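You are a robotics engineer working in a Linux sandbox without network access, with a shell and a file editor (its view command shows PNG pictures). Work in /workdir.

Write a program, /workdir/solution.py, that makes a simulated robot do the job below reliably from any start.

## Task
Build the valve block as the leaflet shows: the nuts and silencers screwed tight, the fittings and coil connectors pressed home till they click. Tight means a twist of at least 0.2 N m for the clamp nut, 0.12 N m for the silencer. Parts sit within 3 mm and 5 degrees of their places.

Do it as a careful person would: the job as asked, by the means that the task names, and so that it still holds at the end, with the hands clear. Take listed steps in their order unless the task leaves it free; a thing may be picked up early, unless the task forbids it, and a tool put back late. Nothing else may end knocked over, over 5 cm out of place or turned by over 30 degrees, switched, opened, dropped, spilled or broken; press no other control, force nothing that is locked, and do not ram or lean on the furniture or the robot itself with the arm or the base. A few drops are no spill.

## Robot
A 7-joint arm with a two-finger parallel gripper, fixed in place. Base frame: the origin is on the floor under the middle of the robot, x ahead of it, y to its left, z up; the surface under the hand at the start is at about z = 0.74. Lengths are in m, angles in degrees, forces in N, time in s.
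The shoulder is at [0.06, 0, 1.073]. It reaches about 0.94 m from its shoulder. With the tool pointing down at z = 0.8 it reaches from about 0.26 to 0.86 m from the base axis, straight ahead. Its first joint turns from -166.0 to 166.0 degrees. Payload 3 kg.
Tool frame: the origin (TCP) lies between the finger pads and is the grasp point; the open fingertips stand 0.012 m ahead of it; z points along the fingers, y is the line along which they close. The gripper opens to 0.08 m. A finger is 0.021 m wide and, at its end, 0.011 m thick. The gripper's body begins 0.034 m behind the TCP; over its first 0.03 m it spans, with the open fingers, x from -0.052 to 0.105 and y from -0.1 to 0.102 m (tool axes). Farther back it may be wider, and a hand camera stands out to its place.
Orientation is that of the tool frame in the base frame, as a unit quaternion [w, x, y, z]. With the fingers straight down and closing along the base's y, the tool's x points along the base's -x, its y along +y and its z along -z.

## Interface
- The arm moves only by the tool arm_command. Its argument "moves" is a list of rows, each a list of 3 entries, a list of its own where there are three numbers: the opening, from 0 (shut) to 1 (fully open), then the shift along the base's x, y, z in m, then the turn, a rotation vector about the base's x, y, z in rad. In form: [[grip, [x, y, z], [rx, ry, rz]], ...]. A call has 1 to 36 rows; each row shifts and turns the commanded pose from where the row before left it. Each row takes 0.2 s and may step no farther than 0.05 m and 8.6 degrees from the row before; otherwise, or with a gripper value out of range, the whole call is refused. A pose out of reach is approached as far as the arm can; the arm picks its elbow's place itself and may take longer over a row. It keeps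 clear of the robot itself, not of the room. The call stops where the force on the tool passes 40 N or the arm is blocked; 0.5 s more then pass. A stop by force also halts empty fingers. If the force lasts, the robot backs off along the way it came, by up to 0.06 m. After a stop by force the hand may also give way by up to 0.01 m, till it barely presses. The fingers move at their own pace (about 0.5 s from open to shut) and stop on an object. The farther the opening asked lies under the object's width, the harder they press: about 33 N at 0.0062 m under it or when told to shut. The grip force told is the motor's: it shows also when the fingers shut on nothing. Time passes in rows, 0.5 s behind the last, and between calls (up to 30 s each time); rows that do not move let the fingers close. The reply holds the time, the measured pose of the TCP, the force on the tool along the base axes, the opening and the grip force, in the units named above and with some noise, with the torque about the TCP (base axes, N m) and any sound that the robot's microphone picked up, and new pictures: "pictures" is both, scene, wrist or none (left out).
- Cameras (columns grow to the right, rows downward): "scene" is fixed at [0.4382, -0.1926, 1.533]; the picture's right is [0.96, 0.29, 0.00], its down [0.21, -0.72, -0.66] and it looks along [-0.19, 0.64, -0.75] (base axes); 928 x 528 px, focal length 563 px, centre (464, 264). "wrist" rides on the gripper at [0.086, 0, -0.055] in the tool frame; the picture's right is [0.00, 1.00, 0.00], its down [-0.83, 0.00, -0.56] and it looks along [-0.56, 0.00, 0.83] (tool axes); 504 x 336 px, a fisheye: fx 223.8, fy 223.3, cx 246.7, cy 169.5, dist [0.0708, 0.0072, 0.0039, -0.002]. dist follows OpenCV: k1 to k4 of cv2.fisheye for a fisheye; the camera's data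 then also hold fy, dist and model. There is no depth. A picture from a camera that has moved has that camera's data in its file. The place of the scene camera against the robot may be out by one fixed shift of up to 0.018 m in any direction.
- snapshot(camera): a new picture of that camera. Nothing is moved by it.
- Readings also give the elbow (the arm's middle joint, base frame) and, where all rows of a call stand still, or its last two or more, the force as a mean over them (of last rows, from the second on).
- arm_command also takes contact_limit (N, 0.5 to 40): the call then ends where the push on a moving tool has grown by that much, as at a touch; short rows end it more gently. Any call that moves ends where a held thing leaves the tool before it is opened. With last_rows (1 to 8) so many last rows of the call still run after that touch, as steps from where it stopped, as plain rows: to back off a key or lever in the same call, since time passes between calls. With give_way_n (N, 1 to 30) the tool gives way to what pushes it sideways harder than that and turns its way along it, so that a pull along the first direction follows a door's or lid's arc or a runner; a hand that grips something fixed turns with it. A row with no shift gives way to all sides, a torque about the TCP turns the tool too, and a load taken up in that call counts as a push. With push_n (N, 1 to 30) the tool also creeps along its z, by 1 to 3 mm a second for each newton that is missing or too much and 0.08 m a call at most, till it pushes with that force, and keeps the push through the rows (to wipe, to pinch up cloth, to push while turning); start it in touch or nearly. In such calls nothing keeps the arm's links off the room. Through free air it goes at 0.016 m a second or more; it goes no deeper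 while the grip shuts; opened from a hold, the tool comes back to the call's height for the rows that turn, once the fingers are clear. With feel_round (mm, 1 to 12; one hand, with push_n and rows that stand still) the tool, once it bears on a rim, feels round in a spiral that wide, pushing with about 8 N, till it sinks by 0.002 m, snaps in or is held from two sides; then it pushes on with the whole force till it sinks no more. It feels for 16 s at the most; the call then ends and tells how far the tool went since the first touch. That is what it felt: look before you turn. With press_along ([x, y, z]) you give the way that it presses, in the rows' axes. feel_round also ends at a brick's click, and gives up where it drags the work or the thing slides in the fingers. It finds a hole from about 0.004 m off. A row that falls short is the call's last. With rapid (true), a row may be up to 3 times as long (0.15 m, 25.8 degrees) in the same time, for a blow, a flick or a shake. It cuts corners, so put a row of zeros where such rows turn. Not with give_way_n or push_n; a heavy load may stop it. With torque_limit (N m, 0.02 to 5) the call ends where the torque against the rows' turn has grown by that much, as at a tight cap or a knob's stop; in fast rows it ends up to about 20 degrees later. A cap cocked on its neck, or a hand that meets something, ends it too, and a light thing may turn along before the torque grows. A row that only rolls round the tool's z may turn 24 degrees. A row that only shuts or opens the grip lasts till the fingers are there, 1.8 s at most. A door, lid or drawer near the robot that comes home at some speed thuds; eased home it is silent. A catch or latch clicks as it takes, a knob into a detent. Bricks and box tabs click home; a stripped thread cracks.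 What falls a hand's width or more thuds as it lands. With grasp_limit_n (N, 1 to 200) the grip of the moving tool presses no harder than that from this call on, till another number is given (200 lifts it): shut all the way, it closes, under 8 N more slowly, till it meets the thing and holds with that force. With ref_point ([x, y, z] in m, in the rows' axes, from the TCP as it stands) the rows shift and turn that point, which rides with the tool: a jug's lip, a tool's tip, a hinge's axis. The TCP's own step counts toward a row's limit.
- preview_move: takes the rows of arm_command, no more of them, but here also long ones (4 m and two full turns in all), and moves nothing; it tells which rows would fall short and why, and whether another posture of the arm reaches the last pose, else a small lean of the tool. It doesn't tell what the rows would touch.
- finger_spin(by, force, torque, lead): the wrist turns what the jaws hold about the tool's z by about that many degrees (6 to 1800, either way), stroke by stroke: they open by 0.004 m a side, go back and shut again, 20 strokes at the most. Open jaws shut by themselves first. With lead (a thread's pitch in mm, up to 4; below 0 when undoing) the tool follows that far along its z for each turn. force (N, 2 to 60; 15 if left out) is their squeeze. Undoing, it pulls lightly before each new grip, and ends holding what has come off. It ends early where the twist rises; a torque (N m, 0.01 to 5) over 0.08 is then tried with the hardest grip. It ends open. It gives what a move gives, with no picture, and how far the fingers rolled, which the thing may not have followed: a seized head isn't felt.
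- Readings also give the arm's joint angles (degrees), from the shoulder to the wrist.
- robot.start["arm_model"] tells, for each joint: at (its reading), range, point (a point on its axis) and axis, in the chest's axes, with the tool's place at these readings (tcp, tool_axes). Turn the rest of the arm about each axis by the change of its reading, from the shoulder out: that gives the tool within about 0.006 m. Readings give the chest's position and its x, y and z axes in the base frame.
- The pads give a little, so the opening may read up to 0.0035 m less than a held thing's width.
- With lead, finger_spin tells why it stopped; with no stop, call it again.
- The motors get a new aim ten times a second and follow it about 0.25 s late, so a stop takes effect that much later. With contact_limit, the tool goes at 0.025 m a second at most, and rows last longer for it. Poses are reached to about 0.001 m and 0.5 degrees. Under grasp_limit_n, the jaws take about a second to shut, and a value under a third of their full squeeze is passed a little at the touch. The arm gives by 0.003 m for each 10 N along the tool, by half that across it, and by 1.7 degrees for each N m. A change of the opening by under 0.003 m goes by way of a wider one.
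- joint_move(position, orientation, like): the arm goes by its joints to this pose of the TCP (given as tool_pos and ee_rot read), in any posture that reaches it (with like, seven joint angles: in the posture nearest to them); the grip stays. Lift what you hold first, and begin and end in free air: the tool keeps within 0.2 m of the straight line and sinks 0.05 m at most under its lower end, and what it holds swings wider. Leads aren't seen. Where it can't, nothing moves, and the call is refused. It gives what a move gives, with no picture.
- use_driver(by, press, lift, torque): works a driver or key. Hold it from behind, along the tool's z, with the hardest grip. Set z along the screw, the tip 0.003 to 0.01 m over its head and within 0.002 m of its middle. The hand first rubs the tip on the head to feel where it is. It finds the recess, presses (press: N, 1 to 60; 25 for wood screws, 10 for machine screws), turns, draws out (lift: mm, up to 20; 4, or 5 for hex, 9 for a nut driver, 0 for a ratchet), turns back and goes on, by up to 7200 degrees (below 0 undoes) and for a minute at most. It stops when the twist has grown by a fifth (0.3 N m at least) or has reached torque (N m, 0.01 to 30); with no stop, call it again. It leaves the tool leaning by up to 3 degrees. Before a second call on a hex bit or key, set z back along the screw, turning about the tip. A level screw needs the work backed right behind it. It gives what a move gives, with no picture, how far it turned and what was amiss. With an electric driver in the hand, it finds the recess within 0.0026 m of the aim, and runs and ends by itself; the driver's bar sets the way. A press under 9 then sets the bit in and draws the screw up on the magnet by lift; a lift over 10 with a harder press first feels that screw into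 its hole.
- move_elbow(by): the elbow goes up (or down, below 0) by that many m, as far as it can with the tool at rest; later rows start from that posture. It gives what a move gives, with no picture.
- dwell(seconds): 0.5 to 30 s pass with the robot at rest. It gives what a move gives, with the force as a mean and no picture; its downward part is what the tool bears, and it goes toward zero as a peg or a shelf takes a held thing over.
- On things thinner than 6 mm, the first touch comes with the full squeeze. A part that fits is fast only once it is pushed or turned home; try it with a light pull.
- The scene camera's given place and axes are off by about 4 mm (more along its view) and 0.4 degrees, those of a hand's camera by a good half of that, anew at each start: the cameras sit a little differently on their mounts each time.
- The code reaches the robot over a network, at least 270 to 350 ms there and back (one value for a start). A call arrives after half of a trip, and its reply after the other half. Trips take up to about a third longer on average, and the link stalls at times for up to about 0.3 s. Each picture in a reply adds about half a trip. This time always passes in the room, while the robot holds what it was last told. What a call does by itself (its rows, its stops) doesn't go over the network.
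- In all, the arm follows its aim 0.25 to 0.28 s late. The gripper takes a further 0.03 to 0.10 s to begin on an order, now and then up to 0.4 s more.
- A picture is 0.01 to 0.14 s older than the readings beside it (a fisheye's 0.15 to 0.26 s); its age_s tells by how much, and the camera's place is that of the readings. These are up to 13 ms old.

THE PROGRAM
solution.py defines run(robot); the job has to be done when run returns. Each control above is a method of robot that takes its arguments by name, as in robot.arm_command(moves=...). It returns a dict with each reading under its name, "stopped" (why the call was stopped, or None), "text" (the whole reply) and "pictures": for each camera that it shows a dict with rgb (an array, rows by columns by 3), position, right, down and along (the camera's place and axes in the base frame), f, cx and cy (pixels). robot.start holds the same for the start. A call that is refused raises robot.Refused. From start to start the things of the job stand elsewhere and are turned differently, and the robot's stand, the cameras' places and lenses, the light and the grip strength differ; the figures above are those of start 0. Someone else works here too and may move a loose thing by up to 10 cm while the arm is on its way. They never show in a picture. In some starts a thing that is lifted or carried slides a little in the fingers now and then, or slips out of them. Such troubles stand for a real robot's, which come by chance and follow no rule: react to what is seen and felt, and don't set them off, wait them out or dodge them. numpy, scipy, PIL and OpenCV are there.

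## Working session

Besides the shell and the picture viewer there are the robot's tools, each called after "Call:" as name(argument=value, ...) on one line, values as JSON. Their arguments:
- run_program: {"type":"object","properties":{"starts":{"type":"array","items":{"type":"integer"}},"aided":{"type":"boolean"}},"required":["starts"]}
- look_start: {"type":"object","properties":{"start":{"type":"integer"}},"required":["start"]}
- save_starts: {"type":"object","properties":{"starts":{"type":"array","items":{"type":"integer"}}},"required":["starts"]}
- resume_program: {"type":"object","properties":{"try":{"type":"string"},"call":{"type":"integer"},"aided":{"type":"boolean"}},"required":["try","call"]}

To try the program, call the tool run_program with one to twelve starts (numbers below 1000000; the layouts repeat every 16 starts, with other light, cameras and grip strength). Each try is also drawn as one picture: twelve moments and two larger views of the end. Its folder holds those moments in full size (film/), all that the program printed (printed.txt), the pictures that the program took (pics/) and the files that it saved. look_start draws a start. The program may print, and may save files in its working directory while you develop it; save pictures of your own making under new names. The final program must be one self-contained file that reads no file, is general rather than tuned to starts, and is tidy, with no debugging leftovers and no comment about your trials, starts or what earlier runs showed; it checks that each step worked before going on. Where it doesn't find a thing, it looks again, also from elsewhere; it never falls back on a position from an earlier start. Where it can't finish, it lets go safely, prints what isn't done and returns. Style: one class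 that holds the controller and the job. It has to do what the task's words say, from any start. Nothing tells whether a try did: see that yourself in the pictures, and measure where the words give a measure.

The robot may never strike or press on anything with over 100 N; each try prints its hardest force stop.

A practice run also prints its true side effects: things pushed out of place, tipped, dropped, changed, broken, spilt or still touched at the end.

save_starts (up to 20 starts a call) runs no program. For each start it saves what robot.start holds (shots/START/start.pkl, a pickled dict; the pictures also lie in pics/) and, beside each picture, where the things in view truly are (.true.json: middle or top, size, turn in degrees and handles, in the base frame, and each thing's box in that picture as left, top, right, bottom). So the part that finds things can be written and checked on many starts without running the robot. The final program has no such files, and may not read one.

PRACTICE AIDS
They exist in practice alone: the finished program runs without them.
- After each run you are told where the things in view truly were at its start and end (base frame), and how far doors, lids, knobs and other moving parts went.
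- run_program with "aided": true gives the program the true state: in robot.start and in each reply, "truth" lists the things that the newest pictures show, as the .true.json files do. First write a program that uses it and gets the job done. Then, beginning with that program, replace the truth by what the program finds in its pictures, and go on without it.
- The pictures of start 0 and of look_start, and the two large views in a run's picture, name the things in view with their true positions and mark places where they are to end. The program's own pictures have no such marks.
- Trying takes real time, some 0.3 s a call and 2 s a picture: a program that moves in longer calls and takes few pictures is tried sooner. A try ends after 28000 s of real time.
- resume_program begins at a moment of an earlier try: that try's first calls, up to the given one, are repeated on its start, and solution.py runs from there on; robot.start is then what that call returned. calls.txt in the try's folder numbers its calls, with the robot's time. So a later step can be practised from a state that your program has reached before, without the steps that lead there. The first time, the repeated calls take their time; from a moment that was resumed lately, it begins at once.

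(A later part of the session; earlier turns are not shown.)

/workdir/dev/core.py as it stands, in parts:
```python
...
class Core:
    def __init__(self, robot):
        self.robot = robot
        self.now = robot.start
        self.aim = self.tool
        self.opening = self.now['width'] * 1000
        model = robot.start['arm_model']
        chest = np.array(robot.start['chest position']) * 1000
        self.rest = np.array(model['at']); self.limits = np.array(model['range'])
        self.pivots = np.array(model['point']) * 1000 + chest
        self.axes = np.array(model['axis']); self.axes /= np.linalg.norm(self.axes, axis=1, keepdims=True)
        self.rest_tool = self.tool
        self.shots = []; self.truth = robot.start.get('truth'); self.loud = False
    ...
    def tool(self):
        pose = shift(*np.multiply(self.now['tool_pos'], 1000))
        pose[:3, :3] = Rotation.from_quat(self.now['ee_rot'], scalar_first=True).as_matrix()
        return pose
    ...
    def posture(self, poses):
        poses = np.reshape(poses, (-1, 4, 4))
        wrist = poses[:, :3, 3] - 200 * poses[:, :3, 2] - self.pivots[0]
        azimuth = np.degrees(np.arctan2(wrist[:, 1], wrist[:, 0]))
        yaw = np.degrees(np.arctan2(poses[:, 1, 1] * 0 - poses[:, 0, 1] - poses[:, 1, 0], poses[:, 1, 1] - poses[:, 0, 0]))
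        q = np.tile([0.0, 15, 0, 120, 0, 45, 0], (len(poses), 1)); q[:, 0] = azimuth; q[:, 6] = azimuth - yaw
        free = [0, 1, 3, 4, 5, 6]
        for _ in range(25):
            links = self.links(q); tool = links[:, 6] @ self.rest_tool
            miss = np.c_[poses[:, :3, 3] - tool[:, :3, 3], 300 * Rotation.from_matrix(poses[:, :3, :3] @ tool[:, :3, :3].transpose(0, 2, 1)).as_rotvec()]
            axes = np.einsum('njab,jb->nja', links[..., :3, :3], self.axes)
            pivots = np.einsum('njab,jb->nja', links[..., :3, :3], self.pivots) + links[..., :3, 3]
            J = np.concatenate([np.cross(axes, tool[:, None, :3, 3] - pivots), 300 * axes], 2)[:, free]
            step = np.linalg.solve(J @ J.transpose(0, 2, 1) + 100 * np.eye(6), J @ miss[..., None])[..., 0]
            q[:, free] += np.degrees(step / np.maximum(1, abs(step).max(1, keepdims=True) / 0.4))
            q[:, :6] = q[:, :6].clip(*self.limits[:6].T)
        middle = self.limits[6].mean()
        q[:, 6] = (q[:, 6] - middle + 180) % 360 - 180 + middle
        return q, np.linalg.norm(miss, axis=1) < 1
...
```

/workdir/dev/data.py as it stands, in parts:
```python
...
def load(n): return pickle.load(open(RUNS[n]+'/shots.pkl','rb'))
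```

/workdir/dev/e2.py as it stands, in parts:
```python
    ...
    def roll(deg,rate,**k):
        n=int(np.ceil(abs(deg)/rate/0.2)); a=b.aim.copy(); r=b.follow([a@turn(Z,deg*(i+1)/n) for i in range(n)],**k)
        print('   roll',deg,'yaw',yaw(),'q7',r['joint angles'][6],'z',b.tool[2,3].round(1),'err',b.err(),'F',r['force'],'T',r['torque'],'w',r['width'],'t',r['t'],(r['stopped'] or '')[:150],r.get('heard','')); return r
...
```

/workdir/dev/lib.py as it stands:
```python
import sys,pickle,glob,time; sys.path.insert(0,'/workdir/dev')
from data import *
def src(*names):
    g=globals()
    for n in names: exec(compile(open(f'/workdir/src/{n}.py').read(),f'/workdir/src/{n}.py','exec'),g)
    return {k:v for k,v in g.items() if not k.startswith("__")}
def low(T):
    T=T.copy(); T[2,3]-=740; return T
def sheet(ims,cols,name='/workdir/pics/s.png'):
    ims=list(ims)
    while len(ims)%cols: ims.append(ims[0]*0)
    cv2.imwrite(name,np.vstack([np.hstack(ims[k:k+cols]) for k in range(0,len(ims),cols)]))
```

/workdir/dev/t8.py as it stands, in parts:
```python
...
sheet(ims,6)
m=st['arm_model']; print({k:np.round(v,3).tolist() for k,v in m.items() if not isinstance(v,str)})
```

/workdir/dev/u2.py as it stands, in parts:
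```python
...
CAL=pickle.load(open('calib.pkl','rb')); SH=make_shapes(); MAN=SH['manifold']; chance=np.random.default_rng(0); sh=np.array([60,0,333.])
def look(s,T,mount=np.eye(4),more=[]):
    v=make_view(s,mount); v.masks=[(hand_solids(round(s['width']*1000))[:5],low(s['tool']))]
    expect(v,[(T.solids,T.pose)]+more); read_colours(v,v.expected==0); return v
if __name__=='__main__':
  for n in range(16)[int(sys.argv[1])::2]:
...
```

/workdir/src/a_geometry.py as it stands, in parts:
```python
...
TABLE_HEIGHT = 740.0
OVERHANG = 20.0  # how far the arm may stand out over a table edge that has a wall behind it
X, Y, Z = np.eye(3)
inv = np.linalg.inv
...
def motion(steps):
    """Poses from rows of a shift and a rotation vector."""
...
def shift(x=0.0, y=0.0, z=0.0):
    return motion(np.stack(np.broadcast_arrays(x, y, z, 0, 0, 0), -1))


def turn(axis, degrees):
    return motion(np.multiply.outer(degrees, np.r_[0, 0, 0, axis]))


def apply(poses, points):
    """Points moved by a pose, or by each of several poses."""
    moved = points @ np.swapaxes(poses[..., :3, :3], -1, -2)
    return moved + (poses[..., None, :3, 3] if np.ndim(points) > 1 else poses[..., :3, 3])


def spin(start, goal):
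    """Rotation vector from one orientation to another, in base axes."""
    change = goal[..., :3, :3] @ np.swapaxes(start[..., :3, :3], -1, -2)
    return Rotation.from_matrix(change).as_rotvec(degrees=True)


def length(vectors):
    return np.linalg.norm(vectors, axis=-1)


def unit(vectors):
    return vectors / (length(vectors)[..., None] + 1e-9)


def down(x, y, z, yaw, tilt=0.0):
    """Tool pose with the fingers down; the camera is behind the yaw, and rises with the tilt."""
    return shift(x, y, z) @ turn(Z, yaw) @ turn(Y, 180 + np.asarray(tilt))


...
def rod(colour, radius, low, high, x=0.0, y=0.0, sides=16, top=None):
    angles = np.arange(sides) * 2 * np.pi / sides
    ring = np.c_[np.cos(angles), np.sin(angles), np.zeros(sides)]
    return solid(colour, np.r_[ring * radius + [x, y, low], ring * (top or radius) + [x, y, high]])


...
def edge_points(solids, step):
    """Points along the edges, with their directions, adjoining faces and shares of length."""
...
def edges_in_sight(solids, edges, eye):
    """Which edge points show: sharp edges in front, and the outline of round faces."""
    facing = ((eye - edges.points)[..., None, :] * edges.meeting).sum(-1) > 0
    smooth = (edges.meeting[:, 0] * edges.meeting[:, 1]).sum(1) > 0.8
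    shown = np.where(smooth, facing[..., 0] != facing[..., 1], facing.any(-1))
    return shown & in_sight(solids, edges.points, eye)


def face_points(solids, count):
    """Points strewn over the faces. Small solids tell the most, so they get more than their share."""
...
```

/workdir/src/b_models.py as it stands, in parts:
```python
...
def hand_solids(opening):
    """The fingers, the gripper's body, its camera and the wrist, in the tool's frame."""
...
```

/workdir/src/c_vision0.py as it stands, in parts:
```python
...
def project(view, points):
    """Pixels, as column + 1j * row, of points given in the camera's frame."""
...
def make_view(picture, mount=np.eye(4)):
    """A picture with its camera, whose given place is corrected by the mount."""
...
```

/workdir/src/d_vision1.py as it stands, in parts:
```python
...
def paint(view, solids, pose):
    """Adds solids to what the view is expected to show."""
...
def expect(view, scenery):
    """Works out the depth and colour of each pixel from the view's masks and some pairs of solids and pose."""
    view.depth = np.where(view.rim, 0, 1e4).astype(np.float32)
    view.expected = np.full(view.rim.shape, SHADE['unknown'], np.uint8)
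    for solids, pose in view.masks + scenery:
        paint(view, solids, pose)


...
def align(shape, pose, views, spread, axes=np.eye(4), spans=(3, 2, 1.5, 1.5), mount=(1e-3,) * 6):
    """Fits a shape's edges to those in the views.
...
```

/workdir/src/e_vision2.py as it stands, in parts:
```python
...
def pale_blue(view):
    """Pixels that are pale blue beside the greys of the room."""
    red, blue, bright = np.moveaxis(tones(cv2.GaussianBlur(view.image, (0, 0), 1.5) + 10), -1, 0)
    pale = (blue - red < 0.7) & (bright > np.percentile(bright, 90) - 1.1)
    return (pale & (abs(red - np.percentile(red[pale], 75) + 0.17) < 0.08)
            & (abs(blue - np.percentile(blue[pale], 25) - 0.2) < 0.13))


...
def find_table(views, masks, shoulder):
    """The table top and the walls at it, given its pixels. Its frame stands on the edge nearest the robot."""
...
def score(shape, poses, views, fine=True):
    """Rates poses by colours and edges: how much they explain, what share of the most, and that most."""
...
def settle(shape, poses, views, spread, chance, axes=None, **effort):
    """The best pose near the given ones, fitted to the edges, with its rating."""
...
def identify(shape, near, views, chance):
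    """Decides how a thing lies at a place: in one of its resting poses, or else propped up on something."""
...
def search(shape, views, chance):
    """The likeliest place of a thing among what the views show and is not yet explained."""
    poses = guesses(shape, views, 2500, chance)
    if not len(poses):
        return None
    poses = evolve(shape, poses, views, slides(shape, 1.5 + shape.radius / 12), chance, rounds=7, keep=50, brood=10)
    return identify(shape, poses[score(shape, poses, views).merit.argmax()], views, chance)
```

```bash
cd /workdir; sed -i 's/^OVERHANG = 20.0/OVERHANG = 27.0/' src/a_geometry.py
cat > src/f_arm.py <<'E'


# The arm

def tool_pose(reading):
    pose = shift(*np.multiply(reading['tool_pos'], 1000) - TABLE_HEIGHT * Z)
    pose[:3, :3] = Rotation.from_quat(np.roll(reading['ee_rot'], -1)).as_matrix()
    return pose


def make_arm(start):
    """The arm's joints at the start, their useful ranges, and points that enclose its wrist and its column."""
    model = start['arm_model']
    pivots = (np.array(model['point']) + start['chest position']) * 1000 - TABLE_HEIGHT * Z
    axes, limits = unit(np.array(model['axis'])), np.array(model['range'])
    limits[3:6] = (34, limits[3, 1]), (-115, 115), (10, limits[5, 1])
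    balls = pivots[5], pivots[5] + 75 * axes[5], pivots[6] - 90 * axes[6]
    return Record(rest=np.array(model['at']), limits=limits, pivots=pivots, axes=axes, tool=tool_pose(start),
                  wrist=np.concatenate([middle + 60 * SIGHTS for middle in balls]),
                  column=[rod('unknown', 115, 0, pivots[0, 2] + 70, *pivots[0, :2])])


def links(arm, joints):
    """How each link has moved since the start, for each set of joint angles."""
    turns = (joints - arm.rest)[..., None] * arm.axes
    moves = motion(np.concatenate([0 * turns, turns], -1))
    moves[..., :3, 3] = arm.pivots - np.einsum('njab,jb->nja', moves[..., :3, :3], arm.pivots)
    for joint in range(1, 7):
        moves[:, joint] = moves[:, joint - 1] @ moves[:, joint]
    return moves


def postures(arm, tools):
    """Joint angles for tool poses with the elbow on top, and a cost that grows near the joints' limits."""
    wrist = tools[:, :3, 3] - 200 * tools[:, :3, 2] - arm.pivots[0]
    joints = np.tile([0.0, 15, 0, 120, 0, 45, 0], (len(tools), 1))
    joints[:, 0] = np.degrees(np.arctan2(wrist[:, 1], wrist[:, 0]))
    yaws = np.arctan2(-tools[:, 0, 1] - tools[:, 1, 0], tools[:, 1, 1] - tools[:, 0, 0])
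    joints[:, 6] = joints[:, 0] - np.degrees(yaws)
    free = [0, 1, 3, 4, 5, 6]
    for _ in range(12):
        moves = links(arm, joints)
        reached = moves[:, 6] @ arm.tool
        miss = np.c_[tools[:, :3, 3] - reached[:, :3, 3], 300 * np.radians(spin(reached, tools))]
        axes = np.einsum('njab,jb->nja', moves[..., :3, :3], arm.axes)
        pivots = np.einsum('njab,jb->nja', moves[..., :3, :3], arm.pivots) + moves[..., :3, 3]
        effects = np.concatenate([np.cross(axes, reached[:, None, :3, 3] - pivots), 300 * axes], 2)[:, free]
        step = np.linalg.solve(effects @ effects.swapaxes(1, 2) + 100 * np.eye(6), effects @ miss[..., None])[..., 0]
        joints[:, free] += np.degrees(step / np.maximum(1, abs(step).max(1, keepdims=True) / 0.5))
        joints[:, :6] = joints[:, :6].clip(*arm.limits[:6].T)
    middle = arm.limits[6].mean()
    joints[:, 6] = (joints[:, 6] - middle + 180) % 360 - 180 + middle
    margins = np.minimum(joints - arm.limits[:, 0], arm.limits[:, 1] - joints)
    strain = 3 * ((1 - margins / 25).clip(0) ** 2).sum(1) + abs(joints[:, 6] - middle) / 300
    return joints, np.where((length(miss) < 1) & (margins.min(1) > 4), strain, np.inf)


# Keeping clear

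CELL = 1.5
MARGINS = 1.5, 3, 4.5, 7.5, 12
ROOM_COSTS = np.array([np.inf, 12, 4, 1.5, 0.5, 0])


def make_ground(table, obstacles):
    """Height map round the table, grown by each margin, and how much bare table there is round each cell."""
    border = round(150 / CELL)
    frame = shift(table.width / 2 + border * CELL, border * CELL) @ inv(table.pose)
    heights = np.zeros((round(table.depth / CELL) + 2 * border, round(table.width / CELL) + 2 * border), np.float32)
    for solids, pose in obstacles:
        local = frame @ pose
        for body in solids:
            corners = apply(local, body.corners)[:, 1::-1] / CELL
            low, high = np.int32([corners.min(0), corners.max(0) + 2]).clip(0, heights.shape)
            window = slice(low[0], high[0]), slice(low[1], high[1])
            rows, columns = np.mgrid[window]
            eyes = apply(inv(local), np.dstack([columns * CELL, rows * CELL, np.full(rows.shape, 1000)]))
            heights[window] = np.maximum(heights[window], 1000 - entry(body, eyes, -local[None, 2:3, :3]))
    layers = []
    for margin in MARGINS:
        disc = np.uint8(np.hypot(*np.mgrid[-8:9, -8:9]) < margin / CELL + 0.5)
        layers.append(cv2.dilate(heights + (heights > 0) * np.float32(max(0.6 * margin - 1.5, 0)), disc) + 1.5)
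    bare = np.pad(np.uint8(heights == 0)[border:-border, border:-border], border)
    return Record(frame=frame, size=heights.shape, layers=np.reshape(layers, (len(MARGINS), -1)),
                  space=CELL * cv2.distanceTransform(bare, cv2.DIST_L2, 5).ravel())


def cells(ground, poses, points):
    """Map cells and heights of points that are carried to each of the poses."""
    local = np.float32(ground.frame @ poses)
    across, along, height = np.moveaxis(local[..., :3, :3] @ np.float32(points.T) + local[..., :3, 3:], -2, 0)
    rows, columns = np.int32(along / CELL + 0.5), np.int32(across / CELL + 0.5)
    return rows.clip(0, ground.size[0] - 1) * ground.size[1] + columns.clip(0, ground.size[1] - 1), height


def room(ground, poses, points):
    """For each pose, how many of the margins all the points keep."""
    index, height = cells(ground, poses, points)
    near = np.nonzero(height < ground.layers[-1].take(index))
    kept = np.full(len(poses), len(MARGINS))
    np.minimum.at(kept, near[0], (height[near] > ground.layers[:, index[near]]).sum(0))
    return kept


@lru_cache(64)
def hand_points(narrow, wide):
    """Points on the hand as its fingers go from one opening to another."""
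    solids = hand_solids(narrow)[:4] + hand_solids(wide)
    return np.r_[edge_points(solids[:8], 3).points, edge_points(solids[8:], 6).points,
                 face_points(solids[8:], 2000).points]


def lean_costs(downness, limit):
    lean = np.degrees(np.arccos(downness.clip(-1, 1)))
    return np.where(lean < limit, (lean / 20) ** 2, np.inf)


def raised(poses, height):
    return shift(z=(height - poses[..., 2, 3]).clip(0)) @ poses


def rate(arm, ground, tools, hands, lean):
    """Costs of tool poses, a row of them for each hand; infinite where it touches or cannot come from above."""
    costs = lean_costs(-tools[..., 2, 2], lean)
    for row, poses, points in zip(costs, tools, hands):
        row[row < np.inf] += ROOM_COSTS[room(ground, poses[row < np.inf], points)]
    for height in 0, 140:
        fit = costs < np.inf
        if fit.any():
            joints, strain = postures(arm, raised(tools[fit], height))
            costs[fit] += (strain + ROOM_COSTS[room(ground, links(arm, joints)[:, 5], arm.wrist)]) / 2
    return costs


def plan_route(arm, ground, start, goal, points, hub):
    """Low tool poses and their joint angles, by which the arm can swing from above the start to above the goal."""
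    ends = np.array([start, goal])
    wanted = max(room(ground, raised(ends, 500), points).min(), 1)
    lowest = ends[:, 2, 3].max()
    heights = [lowest] + [height for height in (60, 80, 100, 115, 130, 150, 180, 220, 280) if height > lowest]
    detours = (), ((0, 0.35),), ((1, 0.35),), ((0, 0.35), (1, 0.35)), ((0, 0.9), (1, 0.9))
    for height, detour in sorted(product(heights, detours), key=lambda way: way[0] + 45 * len(way[1])):
        tools = raised(np.array([shift(*pull * (hub - ends[end, :3, 3])[:2]) @ ends[end]
                                 for end, pull in ((0, 0), *detour, (1, 0))]), height)
        joints, strain = postures(arm, tools)
        if strain[1:].max() < np.inf:
            moves = links(arm, np.concatenate([np.linspace(one, other, 3 + int(abs(other - one).sum() / 2))
                                               for one, other in zip(joints, joints[1:])]))
            path = shift(z=-10) @ moves[:, 6] @ arm.tool
            if (path[:, 2, 3].min() > height - 50 and room(ground, moves[:, 5], arm.wrist).min() > 0
                    and room(ground, path, points).min() >= wanted):
                return tools, joints
    raise RuntimeError('no clear way for the hand')
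E
cat > src/g_plan.py <<'E'


# Grasps

MAX_LEAN = 63
RELEASE_GAP = 7


def handling(holds, symmetry, entry, push, rest=0, lean=33, steady=True, clicks=False, thread=None):
    """How a kind of part is grasped and seated.

    Each hold is a heading of the fingers, a width, the middle of the contact and a cost. The part looks the
    same after a turn by its symmetry. It meets its seat at the entry height and, pushed, sinks to its rest.
    """
    pad_spots = (0, 7, 0), (0, 3, 1), (0, 9.5, 2), (5, 7, 2), (-5, 7, 2), (5, 9.5, 3), (-5, 9.5, 3)
    heading, width, x, y, z, cost, flip, tilt, aside, ahead, off_middle, gap, tight = np.array([
        (*hold, flip, tilt, *spot, *gap) for hold, flip, tilt, spot, gap
        in product(holds, (0, 180), range(-180, 180, 10), pad_spots, ((16, 0), (9, 2.5)))]).T
    return Record(grasps=down(x, y, z, heading + flip, tilt) @ shift(-aside, 0, -ahead), widths=width,
                  openings=width + gap, costs=cost + off_middle + tight, twins=turn(Z, np.arange(0, 360, symmetry)),
                  entry=entry, push=push, rest=rest, lean=lean, steady=steady, clicks=clicks, thread=thread)


def make_handlings():
    """A thread has the degrees it runs, the tool's height over the seat, the twist needed and the twist aimed at."""
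    block = [(0, 56, 0, 0, 15, 0.5)] + [(90, 22, 0, y, 16, 1 + abs(y) / 8) for y in (-12, 0, 12)]
    valve = handling(block + [(0, 20.9, 0, 17.3, 33.5, 0), (90, 20.8, 0, 17.3, 33.5, 2)], 360, 8, 12)
    return {
        'silencer': handling([(0, 24.4, 0, 0, 19, 0)], 15, 7, 4, 3, MAX_LEAN, steady=False,
                             thread=Record(run=1060, height=29, needed=0.12, aim=0.175)),
        'fitting': handling([(0, 14, 0, 0, 19.5, 0), (0, 14, 0, 0, 24, 1)], 15, 9, 10, 0, MAX_LEAN,
                            steady=False, clicks=True),
        'red valve': valve, 'green valve': valve, 'blue valve': valve,
        'blanking block': handling(block, 180, 8, 12),
        'clamp bar': handling([(0, 16, x, 0, 7, abs(x) / 12) for x in (0, 9, 16, 23, -16, 35, -35, 50, -50)],
                              180, 23, 10, lean=12),
        'nut': handling([(0, 26.8, 0, 0, 8, 0)], 15, 14, 4, 6, MAX_LEAN,
                        thread=Record(run=2100, height=18, needed=0.2, aim=0.29)),
        'connector': handling([(0, 21.6, 0, 0, 12, 0)], 90, 7, 10, clicks=True),
    }


def make_seats():
    """The places on the manifold, with the leaflet's steps that fill them."""
    steps = ([('silencer', *port, 24) for port in SILENCER_PORTS],
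             [('fitting', *port, 22) for port in FITTING_PORTS],
             [(name, x, 16, BLOCK_TOP) for name, x in STATIONS.items()],
             [('clamp bar', 0, 10, 57.5)],
             [('nut', *stud, 67.5) for stud in STUDS],
             [('connector', x, 33.3, BLOCK_TOP + 40) for name, x in STATIONS.items() if 'valve' in name])
    return [Record(name=name, place=shift(*place), step=number, part=None, done=False, turned=0.0)
            for number, step in enumerate(steps, 2) for name, *place in step]


def fits_in_hand(part, index):
    """Whether a grasp leaves the part touched by the pads alone."""
    kind = part.kind
    points = hand_points(round(kind.widths[index] + 4), round(kind.openings[index]))
    points = apply(kind.grasps[index], points[length(points) < 130])
    return all((points @ body.planes[:, :3].T + body.planes[:, 3]).max(1).min() > 1.2 for body in part.shape.solids)


def releasing_hand(width):
    return hand_points(round(width), round(width + RELEASE_GAP))


def plan_move(arm, ground, part, pose, goals=None, extras=0.0, lean=MAX_LEAN):
    """The cheapest grasp that works where a part lies and, if there are goals, at one of them."""
    kind, starts = part.kind, pose @ part.kind.twins
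    bounds = kind.costs + lean_costs(-kind.grasps[:, :3, 2] @ starts[:, 2, :3].T, MAX_LEAN).min(1)
    if goals is not None:
        bounds += (lean_costs(-kind.grasps[:, :3, 2] @ goals[:, 2, :3].T, lean) + extras).min(1, initial=np.inf)
    best = Record(part=part, cost=np.inf)
    order = np.argsort(bounds)
    for batch in np.split(order, range(24, len(order), 24)):
        batch = batch[bounds[batch] < best.cost - 0.7]
        if not len(batch):
            break
        hands = [hand_points(round(kind.widths[index]), round(kind.openings[index])) for index in batch]
        picks = rate(arm, ground, starts @ kind.grasps[batch, None], hands, MAX_LEAN)
        costs = kind.costs[batch] + picks.min(1)
        fit = np.flatnonzero(costs < best.cost)
        if goals is not None and len(fit):
            hands = [releasing_hand(width) for width in kind.widths[batch[fit]]]
            costs[fit] += (rate(arm, ground, goals @ kind.grasps[batch[fit], None], hands, lean) + extras).min(1)
        for row in np.argsort(costs):
            if costs[row] < best.cost and fits_in_hand(part, batch[row]):
                best = Record(part=part, cost=costs[row], start=starts[picks[row].argmin()],
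                              grasp=kind.grasps[batch[row]], width=kind.widths[batch[row]],
                              opening=kind.openings[batch[row]])
    return best


def parking_places(arm, ground, table, part):
    """Open places on the table for each way a part can rest and head, with costs that favour it upright."""
    across, along = np.meshgrid(np.linspace(-0.4, 0.4, 21) * table.width, np.arange(40, 0.7 * table.depth, 25))
    spots = (table.pose @ shift(across.T, along.T)).reshape(3, -1, 4, 4)
    awkward = ((length(spots[..., :2, 3] - arm.pivots[0, :2]) - 520) / 120) ** 2
    outline = part.shape.edges.points[::len(part.shape.edges.points) // 40]
    places, costs = [], []
    for rest, yaw in product(part.shape.rests, range(0, 360, 30)):
        poses = spots @ turn(Z, yaw) @ rest
        space = ground.space[cells(ground, poses, outline)[0]].min(-1)
        crowding = np.where(space > 10, 250 / (space + 1), np.inf) + awkward
        places += list(poses[range(3), crowding.argmin(1)])
        costs += list(crowding.min(1) + 25 * (1 - rest[2, 2]) + 40 * (rest[2, 2] > 0.9 and not part.kind.steady))
    return np.array(places), np.array(costs)
E
cat > dev/u3.py <<'E'
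from u2 import *
COUNT={'silencer':2,'nut':2,'connector':3,'fitting':3}
W={}
for n in range(16)[int(sys.argv[1])::2]:
    S=load(n); M,mount=CAL[n]; v=make_view(S[0]); T=find_table([v],[pale_blue(v)],sh)
    A=[look(s,T,mount) for s in S if s['tag'][0]=='A' and not (n==1 and s['tag']=='A1')]
    T=find_table(A,[(v.fit[0].reshape(v.rim.shape)>0.6)&(v.depth>150) for v in A],sh); th=[('manifold',M,1)]
    for v in A: expect(v,[(T.solids,T.pose),(MAN.solids,M)])
    for nm,s in list(SH.items())[1:]:
        for k in range(COUNT.get(nm,1)):
            m=search(s,A,chance); th.append((nm,m.pose,m.quality))
            for v in A: paint(v,s.solids,m.pose)
    W[n]=T,th; print(n,' '.join(f'{a[:4]} {q*100:.0f}'+(f'[t{np.degrees(np.arccos(P[2,2].clip(-1,1))):.0f}]' if P[2,2]<.999 else '') for a,P,q in th),flush=True)
pickle.dump(W,open(f'w{sys.argv[1]}.pkl','wb'))
E
cd dev; export OMP_NUM_THREADS=1; (python3 u3.py 0 > /tmp/A.txt & python3 u3.py 1 > /tmp/B.txt; wait); cat /tmp/A.txt /tmp/B.txt | sort -n
```

```text
0 mani 100 leaf 62 hold 86 clam 79 rest 58 red  59 gree 67 blue 69 sile 72 sile 67 nut 67 nut 66 conn 60 conn 57 conn 54 fitt 42 fitt 39 fitt 28 blan 64
1 mani 100 leaf 69 hold 85 clam 79[t4] rest 76 red  73 gree 69 blue 56 sile 62 sile 51[t90] nut 67 nut 70 conn 56 conn 57 conn 60 fitt 42 fitt 44 fitt 54 blan 55
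2 mani 100 leaf 67 hold 83 clam 80 rest 73 red  69 gree 51 blue 68 sile 65 sile 64 nut 69 nut 56 conn 53 conn 52 conn 56 fitt 43 fitt 41 fitt 37 blan 65
3 mani 100 leaf 68 hold 83 clam 79 rest 62 red  72 gree 78 blue 71 sile 70 sile 69 nut 68 nut 64 conn 60 conn 62 conn 54 fitt 39 fitt 47 fitt 31 blan 60
4 mani 100 leaf 59 hold 85 clam 78[t6] rest 71 red  64 gree 70 blue 58 sile 66 sile 59 nut 68 nut 65 conn 59 conn 65 conn 57 fitt 44 fitt 40 fitt 32 blan 59
5 mani 100 leaf 58 hold 84 clam 80 rest 65 red  74 gree 66 blue 73 sile 62 sile 58[t100] nut 68 nut 63 conn 67 conn 63 conn 58 fitt 57 fitt 50 fitt 43 blan 65
6 mani 100 leaf 64 hold 86 clam 80 rest 80 red  69 gree 69 blue 61 sile 64 sile 53 nut 65 nut 63 conn 58 conn 56 conn 55 fitt 52 fitt 51 fitt 37 blan 65
7 mani 100 leaf 61 hold 83 clam 78[t6] rest 70 red  72 gree 65 blue 66 sile 62 sile 71 nut 65 nut 64 conn 59 conn 63 conn 49 fitt 40 fitt 41 fitt 37[t180] blan 59
8 mani 100 leaf 62 hold 83 clam 82[t5] rest 77 red  70 gree 69 blue 72 sile 64 sile 65 nut 67 nut 65 conn 61 conn 62 conn 66 fitt 56 fitt 47 fitt 59 blan 46
9 mani 100 leaf 69 hold 84 clam 78 rest 56 red  71 gree 64 blue 51 sile 60 sile 54 nut 66 nut 65 conn 60 conn 52 conn 60 fitt 57 fitt 37 fitt 41 blan 53
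10 mani 100 leaf 67 hold 86 clam 77 rest 48 red  70 gree 70 blue 60 sile 67 sile 64 nut 70 nut 64 conn 65 conn 61 conn 58 fitt 40 fitt 49[t7] fitt 46 blan 58
11 mani 100 leaf 63 hold 84 clam 76[t90] rest 72 red  54 gree 65 blue 65 sile 60 sile 57[t90] nut 73 nut 63 conn 62 conn 55 conn 53 fitt 56 fitt 43 fitt 37 blan 61
12 mani 100 leaf 62 hold 86 clam 76[t3] rest 70 red  64 gree 68 blue 70 sile 72 sile 66 nut 67 nut 68 conn 59 conn 58 conn 55 fitt 39 fitt 39 fitt 36 blan 58
13 mani 100 leaf 66 hold 85 clam 80 rest 61 red  69 gree 72 blue 61 sile 70 sile 59 nut 69 nut 66 conn 64 conn 60 conn 57 fitt 46 fitt 56 fitt 45 blan 61
14 mani 100 leaf 65 hold 83 clam 79 rest 59 red  61 gree 71 blue 68 sile 71 sile 64 nut 69 nut 64 conn 55 conn 56 conn 51 fitt 57 fitt 41 fitt 34 blan 61
15 mani 100 leaf 65 hold 86 clam 81 rest 62 red  69 gree 59 blue 67 sile 63 sile 61 nut 70 nut 65 conn 64 conn 56 conn 57 fitt 40 fitt 43 fitt 39 blan 59
```

```bash
cd /workdir/dev; cat > u4.py <<'E'
from u2 import *
W={**pickle.load(open('w0.pkl','rb')),**pickle.load(open('w1.pkl','rb'))}
NAME={'clamp nut':'nut','push-in fitting':'fitting','coil connector':'connector','solenoid valve':'valve'}
for n in range(16)[int(sys.argv[1])::2]:
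    S=load(n); M,mount=CAL[n]; T,th=W[n]; th=[list(t) for t in th]; seenheld=False
    for s in S:
        if s['tag'][0] not in 'Hh': continue
        tool=low(s['tool']); nm=s['tag'].split(' ',1)[1]; nm=NAME.get(nm,nm)
        c=[t for t in th if nm in t[0]]; t=min(c,key=lambda t:length(apply(t[1],SH[t[0]].middle)[:2]-tool[:2,3])); shp=SH[t[0]]
        v=look(s,T,mount,[(SH[u[0]].solids,u[1]) for u in th if u is not t]); t0=time.time()
        if s['tag'][0]=='H':
            m=identify(shp,t[1],[v],chance); d=apply(m.pose,shp.middle)-apply(t[1],shp.middle)
            paint(v,shp.solids,t[1]); ph=[]
            for k in range(3):
                a=chance.uniform(0,6.3); P=shift(50*np.cos(a),50*np.sin(a))@t[1]; p=identify(shp,P,[v],chance); ph.append(f'{p.quality*100:.0f}/{p.seen:.1f}')
            print(f'H {t[0][-8:]:9} {n} q{m.quality*100:.0f} s{m.seen:.1f} d{d.round(1)} t{np.degrees(np.arccos(m.pose[2,2].clip(-1,1))):.0f} ph',*ph,f'{(time.time()-t0)/4:.1f}s')
        else:
            P=shift(z=30)@t[1]; L=inv(tool)@P; P=tool@shift(y=-apply(L,shp.middle*[0,0,1])[1])@L
            m=settle(shp,P[None],[v],np.array([2,.3,3,.5,3,.5]),chance,tool); a=align(shp,P,[v],(1,.3,1.5,.5,1,.5),tool,(2,1.5,1.5)); qa=score(shp,a[0][None],[v])
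            f=lambda Q:f'{(tool[:3,:3].T@(apply(Q,shp.middle)-apply(P,shp.middle))).round(1)} p{(tool[:3,:3].T@spin(P,Q))[1]:.1f}'
            print(f'h {t[0][-8:]:9} {n} wide q{m.quality*100:.0f} {f(m.pose)} | tight q{qa.quality[0]*100:.0f} {f(a[0])} ratio {m.merit/qa.merit[0]:.2f} s{m.seen:.1f}')
            th=[u for u in th if u is not t]
E
export OMP_NUM_THREADS=1; (python3 u4.py 0 > /tmp/A.txt & python3 u4.py 1 > /tmp/B.txt; wait); cat /tmp/A.txt /tmp/B.txt | grep ^h | sort; cat /tmp/A.txt /tmp/B.txt | grep ^H | sort | awk '{k=$2; if(k~/valve/||$3~/valve/)k="valve"; print}' > /tmp/H.txt; python3 - <<'E'
import re,numpy as np,collections
D=collections.defaultdict(list)
for l in open('/tmp/H.txt'):
    k=l[2:11].strip(); k='valve' if 'valve' in k else k
    q=int(re.search(r' q(-?\d+)',l)[1]); d=np.array(re.search(r'd\[(.*?)\]',l)[1].split(),float); ph=[int(x) for x in re.findall(r'(-?\d+)/',l)]
    D[k].append((q,np.linalg.norm(d),ph))
    if np.linalg.norm(d)>1.5 or ' t0 ' not in l: print(l.strip())
for k,v in D.items(): print(k,len(v),sorted(x[0] for x in v)[:6],max(x[0] for x in v),'phantom',sorted(sum((x[2] for x in v),[]))[-7:],'d',np.median([x[1] for x in v]).round(2))
E
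```

```text
h ed valve  2 wide q63 [ 0.   1.2 -0.4] p0.5 | tight q61 [-0.2  1.  -0.4] p0.7 ratio 1.05 s1.0
h ed valve  6 wide q72 [-1.2  0.   0.8] p0.2 | tight q72 [-0.4 -0.  -0.4] p-0.5 ratio 1.03 s1.0
h en valve  7 wide q74 [-0.5  0.1  2.6] p-0.1 | tight q72 [0.  0.1 1.7] p0.9 ratio 1.07 s1.0
h fitting   15 wide q41 [-1.3 -0.1 -0.4] p-1.2 | tight q39 [-0.9  0.1 -0.5] p-0.5 ratio 1.10 s1.2
h fitting   2 wide q18 [-0.4  1.4 -0.9] p0.9 | tight q-1 [-0.3 -0.2  0.3] p-0.4 ratio -733.83 s1.3
h fitting   3 wide q35 [-0.8  0.4  0. ] p0.3 | tight q34 [-0.7  0.2 -0.1] p0.2 ratio 1.08 s1.2
h fitting   5 wide q28 [0.5 0.3 0.1] p-0.7 | tight q31 [0.1 0.3 0.4] p-0.2 ratio 0.87 s1.2
h fitting   5 wide q47 [ 0.2 -0.   0.2] p0.2 | tight q46 [ 0.5  0.  -0. ] p-0.1 ratio 1.04 s1.2
h fitting   7 wide q31 [-0.4  0.6  0.8] p0.1 | tight q27 [-0.6  0.3  0.9] p-0.0 ratio 1.29 s1.3
h fitting   8 wide q41 [-1.  -0.2 -1.4] p-0.7 | tight q22 [ 0.  -0.   0.3] p-0.4 ratio 3.51 s1.3
h fitting   9 wide q39 [-0.1  0.2  0.6] p0.7 | tight q38 [0.1 0.2 0.4] p0.2 ratio 1.09 s1.2
h ng block  10 wide q67 [ 0.  -0.1 -0.2] p-0.1 | tight q67 [ 0.  -0.2 -0.2] p-0.1 ratio 1.01 s0.9
h ng block  11 wide q46 [1.8 0.3 0.1] p-0.6 | tight q45 [1.8 0.2 0.1] p-0.6 ratio 1.02 s1.4
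h ng block  14 wide q54 [-1.6 -0.2 -0.4] p0.4 | tight q54 [-1.5 -0.2 -0.4] p0.4 ratio 1.01 s1.2
h ng block  15 wide q56 [0.1 0.4 0.5] p0.2 | tight q56 [0.1 0.5 0.5] p0.2 ratio 0.99 s1.0
h nut       0 wide q64 [-0.6  0.3  0. ] p2.6 | tight q60 [-1.2 -0.   0.6] p0.0 ratio 1.08 s1.6
h nut       1 wide q61 [-0.5 -0.7 -0. ] p2.2 | tight q59 [-0.7 -0.4  0.3] p0.7 ratio 1.02 s1.5
h nut       10 wide q67 [-0.2  0.2 -1.3] p2.9 | tight q61 [-0.9  0.1 -0.6] p-0.0 ratio 1.18 s1.5
h nut       11 wide q63 [-1.   0.  -0.7] p2.2 | tight q59 [-1.3  0.1 -0.3] p0.0 ratio 1.13 s1.6
h nut       14 wide q56 [-6.  -0.1  4.4] p-0.8 | tight q54 [ 0.7 -0.1  0.5] p1.9 ratio 1.09 s1.7
h nut       14 wide q66 [ 0.3 -0.4 -1. ] p2.5 | tight q63 [-0.3 -0.1 -0.5] p-0.0 ratio 1.05 s1.6
h nut       3 wide q69 [-1.3 -0.5 -0.1] p2.3 | tight q67 [-1.3 -0.1  0.1] p0.1 ratio 1.01 s1.6
h nut       4 wide q60 [-9.1 -0.4  4.7] p-3.0 | tight q58 [-0.2  0.1 -0.4] p-0.3 ratio 1.08 s1.7
h nut       4 wide q71 [-1.3  0.   0.4] p2.1 | tight q67 [-0.8  0.1  0.3] p0.2 ratio 1.11 s1.6
h nut       5 wide q70 [ 0.9 -0.1  0.6] p4.5 | tight q69 [ 1.   0.3 -0.3] p1.7 ratio 1.07 s1.6
h nut       9 wide q0 [-7.6 -0.   0.2] p-5.3 | tight q-41 [-0.1  0.1 -0.2] p-0.0 ratio -0.00 s0.0
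h onnector  1 wide q67 [-0.9 -0.3  1.3] p-2.6 | tight q62 [-0.5 -0.1  0.8] p1.0 ratio 1.19 s1.2
h onnector  2 wide q65 [-2.1  0.4 -0.6] p1.4 | tight q54 [-0.   0.3  0.4] p0.0 ratio 1.34 s1.1
h onnector  3 wide q62 [-1.   1.1  0.5] p1.2 | tight q62 [-1.   0.8  0.5] p1.1 ratio 0.99 s1.2
h onnector  5 wide q66 [-2.7  0.3  0.6] p-2.1 | tight q66 [-0.5  0.1 -0.7] p-1.3 ratio 1.05 s1.1
h onnector  8 wide q68 [-2.7  0.2 -0.1] p-2.5 | tight q51 [-0.8  0.1  0.5] p-0.0 ratio 1.63 s1.0
h silencer  1 wide q38 [0.4 0.4 0.5] p0.6 | tight q39 [0.5 0.3 0.4] p0.2 ratio 0.98 s1.4
h silencer  10 wide q51 [-3.8 -0.   2.5] p1.5 | tight q51 [ 0.1  0.5 -1. ] p0.0 ratio 1.03 s1.4
h silencer  12 wide q44 [0.6 0.9 0.6] p-0.9 | tight q40 [-0.8  0.5  1. ] p1.8 ratio 1.18 s1.3
h silencer  14 wide q40 [ 1.3  1.2 -2.2] p-0.1 | tight q34 [-0.9  0.1  0.1] p-0.2 ratio 1.37 s1.3
h silencer  15 wide q51 [-1.   0.1  0.3] p0.6 | tight q50 [-0.6  0.1  0. ] p0.4 ratio 1.02 s1.4
h silencer  15 wide q56 [-2.   0.   0.8] p-9.3 | tight q55 [-0.6  0.1  0.9] p0.3 ratio 1.01 s1.2
h silencer  6 wide q53 [-0.4  0.3 -0.1] p1.1 | tight q52 [-0.4  0.4 -0.1] p0.5 ratio 1.04 s1.3
h silencer  8 wide q55 [ 1.1  0.2 -2.1] p-3.9 | tight q54 [-0.5  0.1 -0.2] p-0.2 ratio 1.03 s1.3
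h silencer  9 wide q32 [ 0.   0.1 -0.6] p-0.9 | tight q33 [-0.   0.1 -0.6] p0.2 ratio 0.93 s1.4
h ue valve  12 wide q74 [-0.8  0.2  0.6] p-0.0 | tight q75 [-0.8  0.2  0.5] p-0.1 ratio 0.99 s1.5
h ue valve  2 wide q73 [ 0.7 -0.4 -0.2] p0.3 | tight q73 [ 0.7 -0.3 -0.1] p0.2 ratio 1.01 s0.9
h ue valve  7 wide q78 [-1.3 -0.1 -0.1] p-0.3 | tight q78 [-1.4 -0.1 -0.1] p-0.3 ratio 1.01 s1.5
H fitting   0 q61 s0.9 d[ 1.2  7.8 -2.3] t20 ph 45/0.2 47/0.1 10/1.0 0.1s
H fitting   11 q36 s0.1 d[  4.   -2.4 -13.4] t127 ph 15/0.2 0/0.0 7/0.6 0.1s
H fitting   13 q56 s0.9 d[-3.6  2.6  2.4] t22 ph 15/0.8 40/0.5 13/0.9 0.1s
H fitting   3 q40 s1.0 d[-2.9 -0.7  6. ] t1 ph 11/1.0 11/1.0 1/0.5 0.1s
H fitting   3 q41 s1.0 d[-1.8 -0.2  3.8] t0 ph 22/0.6 2/0.7 6/0.4 0.1s
H fitting   9 q50 s0.9 d[ 2.   2.7 -1.1] t10 ph 29/0.6 10/0.9 20/0.8 0.1s
H lamp bar  1 q83 s1.2 d[ 0.9  0.4 -0.7] t4 ph 90/0.2 32/1.3 92/0.2 0.1s
H lamp bar  10 q79 s1.2 d[-0.6  0.5 -0.4] t1 ph 33/1.0 54/0.9 59/0.5 0.2s
H lamp bar  3 q83 s1.2 d[-0.9  0.7  0.2] t1 ph 82/0.1 42/0.7 60/0.7 0.2s
H lamp bar  4 q82 s1.2 d[ 0.2 -0.  -0. ] t6 ph 49/1.1 46/1.2 43/0.7 0.1s
H lamp bar  5 q78 s1.2 d[ 0.6 -0.5 -0.2] t1 ph 58/1.3 78/0.1 57/0.6 0.2s
H lamp bar  6 q82 s1.1 d[ 0.8  0.  -0.1] t1 ph 92/0.2 84/0.1 92/0.2 0.1s
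H lamp bar  9 q76 s1.1 d[ 0.4 -0.9 -1.4] t1 ph 38/1.0 53/0.8 52/0.9 0.2s
H ng block  11 q70 s0.9 d[ 0.2 -0.6  0.5] t1 ph 14/0.9 25/0.6 11/0.8 0.1s
H silencer  1 q54 s1.1 d[ 0.2 -0.1  0. ] t90 ph 15/0.7 13/0.8 3/0.8 0.1s
H silencer  11 q62 s1.2 d[ 1.1  0.6 -0. ] t100 ph -7/0.7 5/0.9 -2/0.6 0.1s
valve 21 [69, 71, 72, 73, 74, 74] 81 phantom [27, 36, 40, 42, 55, 59, 61] d 0.45
fitting 25 [34, 36, 40, 41, 47, 48] 61 phantom [47, 47, 48, 51, 53, 56, 64] d 0.7
lamp bar 9 [76, 78, 79, 82, 82, 83] 83 phantom [82, 84, 87, 90, 92, 92, 92] d 0.81
ng block 7 [70, 71, 72, 72, 74, 78] 80 phantom [22, 25, 25, 26, 30, 34, 34] d 0.51
nut 23 [65, 66, 67, 67, 67, 67] 72 phantom [40, 41, 44, 53, 59, 62, 63] d 0.41
onnector 16 [59, 59, 60, 61, 65, 65] 74 phantom [34, 36, 39, 42, 44, 54, 59] d 0.51
silencer 24 [54, 62, 67, 69, 69, 70] 75 phantom [44, 45, 48, 51, 52, 53, 60] d 0.5
```

```bash
cd /workdir/dev; cat > u5.py <<'E'
from u2 import *
W={**pickle.load(open('w0.pkl','rb')),**pickle.load(open('w1.pkl','rb'))}
NAME={'clamp nut':'nut','push-in fitting':'fitting','coil connector':'connector','solenoid valve':'valve'}
def crop(v,shp,P,r=44,sc=3.6,draw=True):
    L=inv(v.pose)@P; c=project(v,apply(L,shp.middle)); x,y=int(c.real)-r,int(c.imag)-r
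    im=cv2.warpAffine(v.image.astype(np.uint8)[:,:,::-1].copy(),np.array([[sc,0,-x*sc],[0,sc,-y*sc]],float),(int(2*r*sc),)*2,flags=cv2.INTER_CUBIC)
    e=edge_points(shp.solids,1); ok=edges_in_sight(shp.solids,e,inv(L)[:3,3])
    for q in (project(v,apply(L,e.points[ok]))-x-1j*y)*sc+.5+.5j:
        if draw and 0<=q.real<im.shape[1] and 0<=q.imag<im.shape[0]: im[int(q.imag),int(q.real)]=(0,255,0)
    return im
if __name__=='__main__':
  ims=[]
  for n,want in ((15,'held push'),(2,'held push'),(5,'held push'),(8,'held push'),(0,'H push'),(13,'H push'),(4,'held clamp nut'),(10,'held clamp nut'),(14,'held sil'),(15,'held sil'),(8,'held coil'),(2,'held coil')):
    S=load(n); M,mount=CAL[n]; T,th=W[n]; s=[s for s in S if s['tag'].startswith(want)][0]
    tool=low(s['tool']); nm=s['tag'].split(' ',1)[1]; nm=NAME.get(nm,nm)
    t=min([t for t in th if nm in t[0]],key=lambda t:length(apply(t[1],SH[t[0]].middle)[:2]-tool[:2,3])); shp=SH[t[0]]; v=look(s,T,mount); P=t[1]
    if want[0]=='h':
        P=shift(z=30)@t[1]; L=inv(tool)@P; P=tool@shift(y=-apply(L,shp.middle*[0,0,1])[1])@L
    k=(44,3.6) if want[0]=='h' else (22,7.2)
    ims+=[crop(v,shp,P,*k,draw=False),crop(v,shp,P,*k)]
  sheet(ims,6)
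E
python3 u5.py
```

```text
(no output)
```

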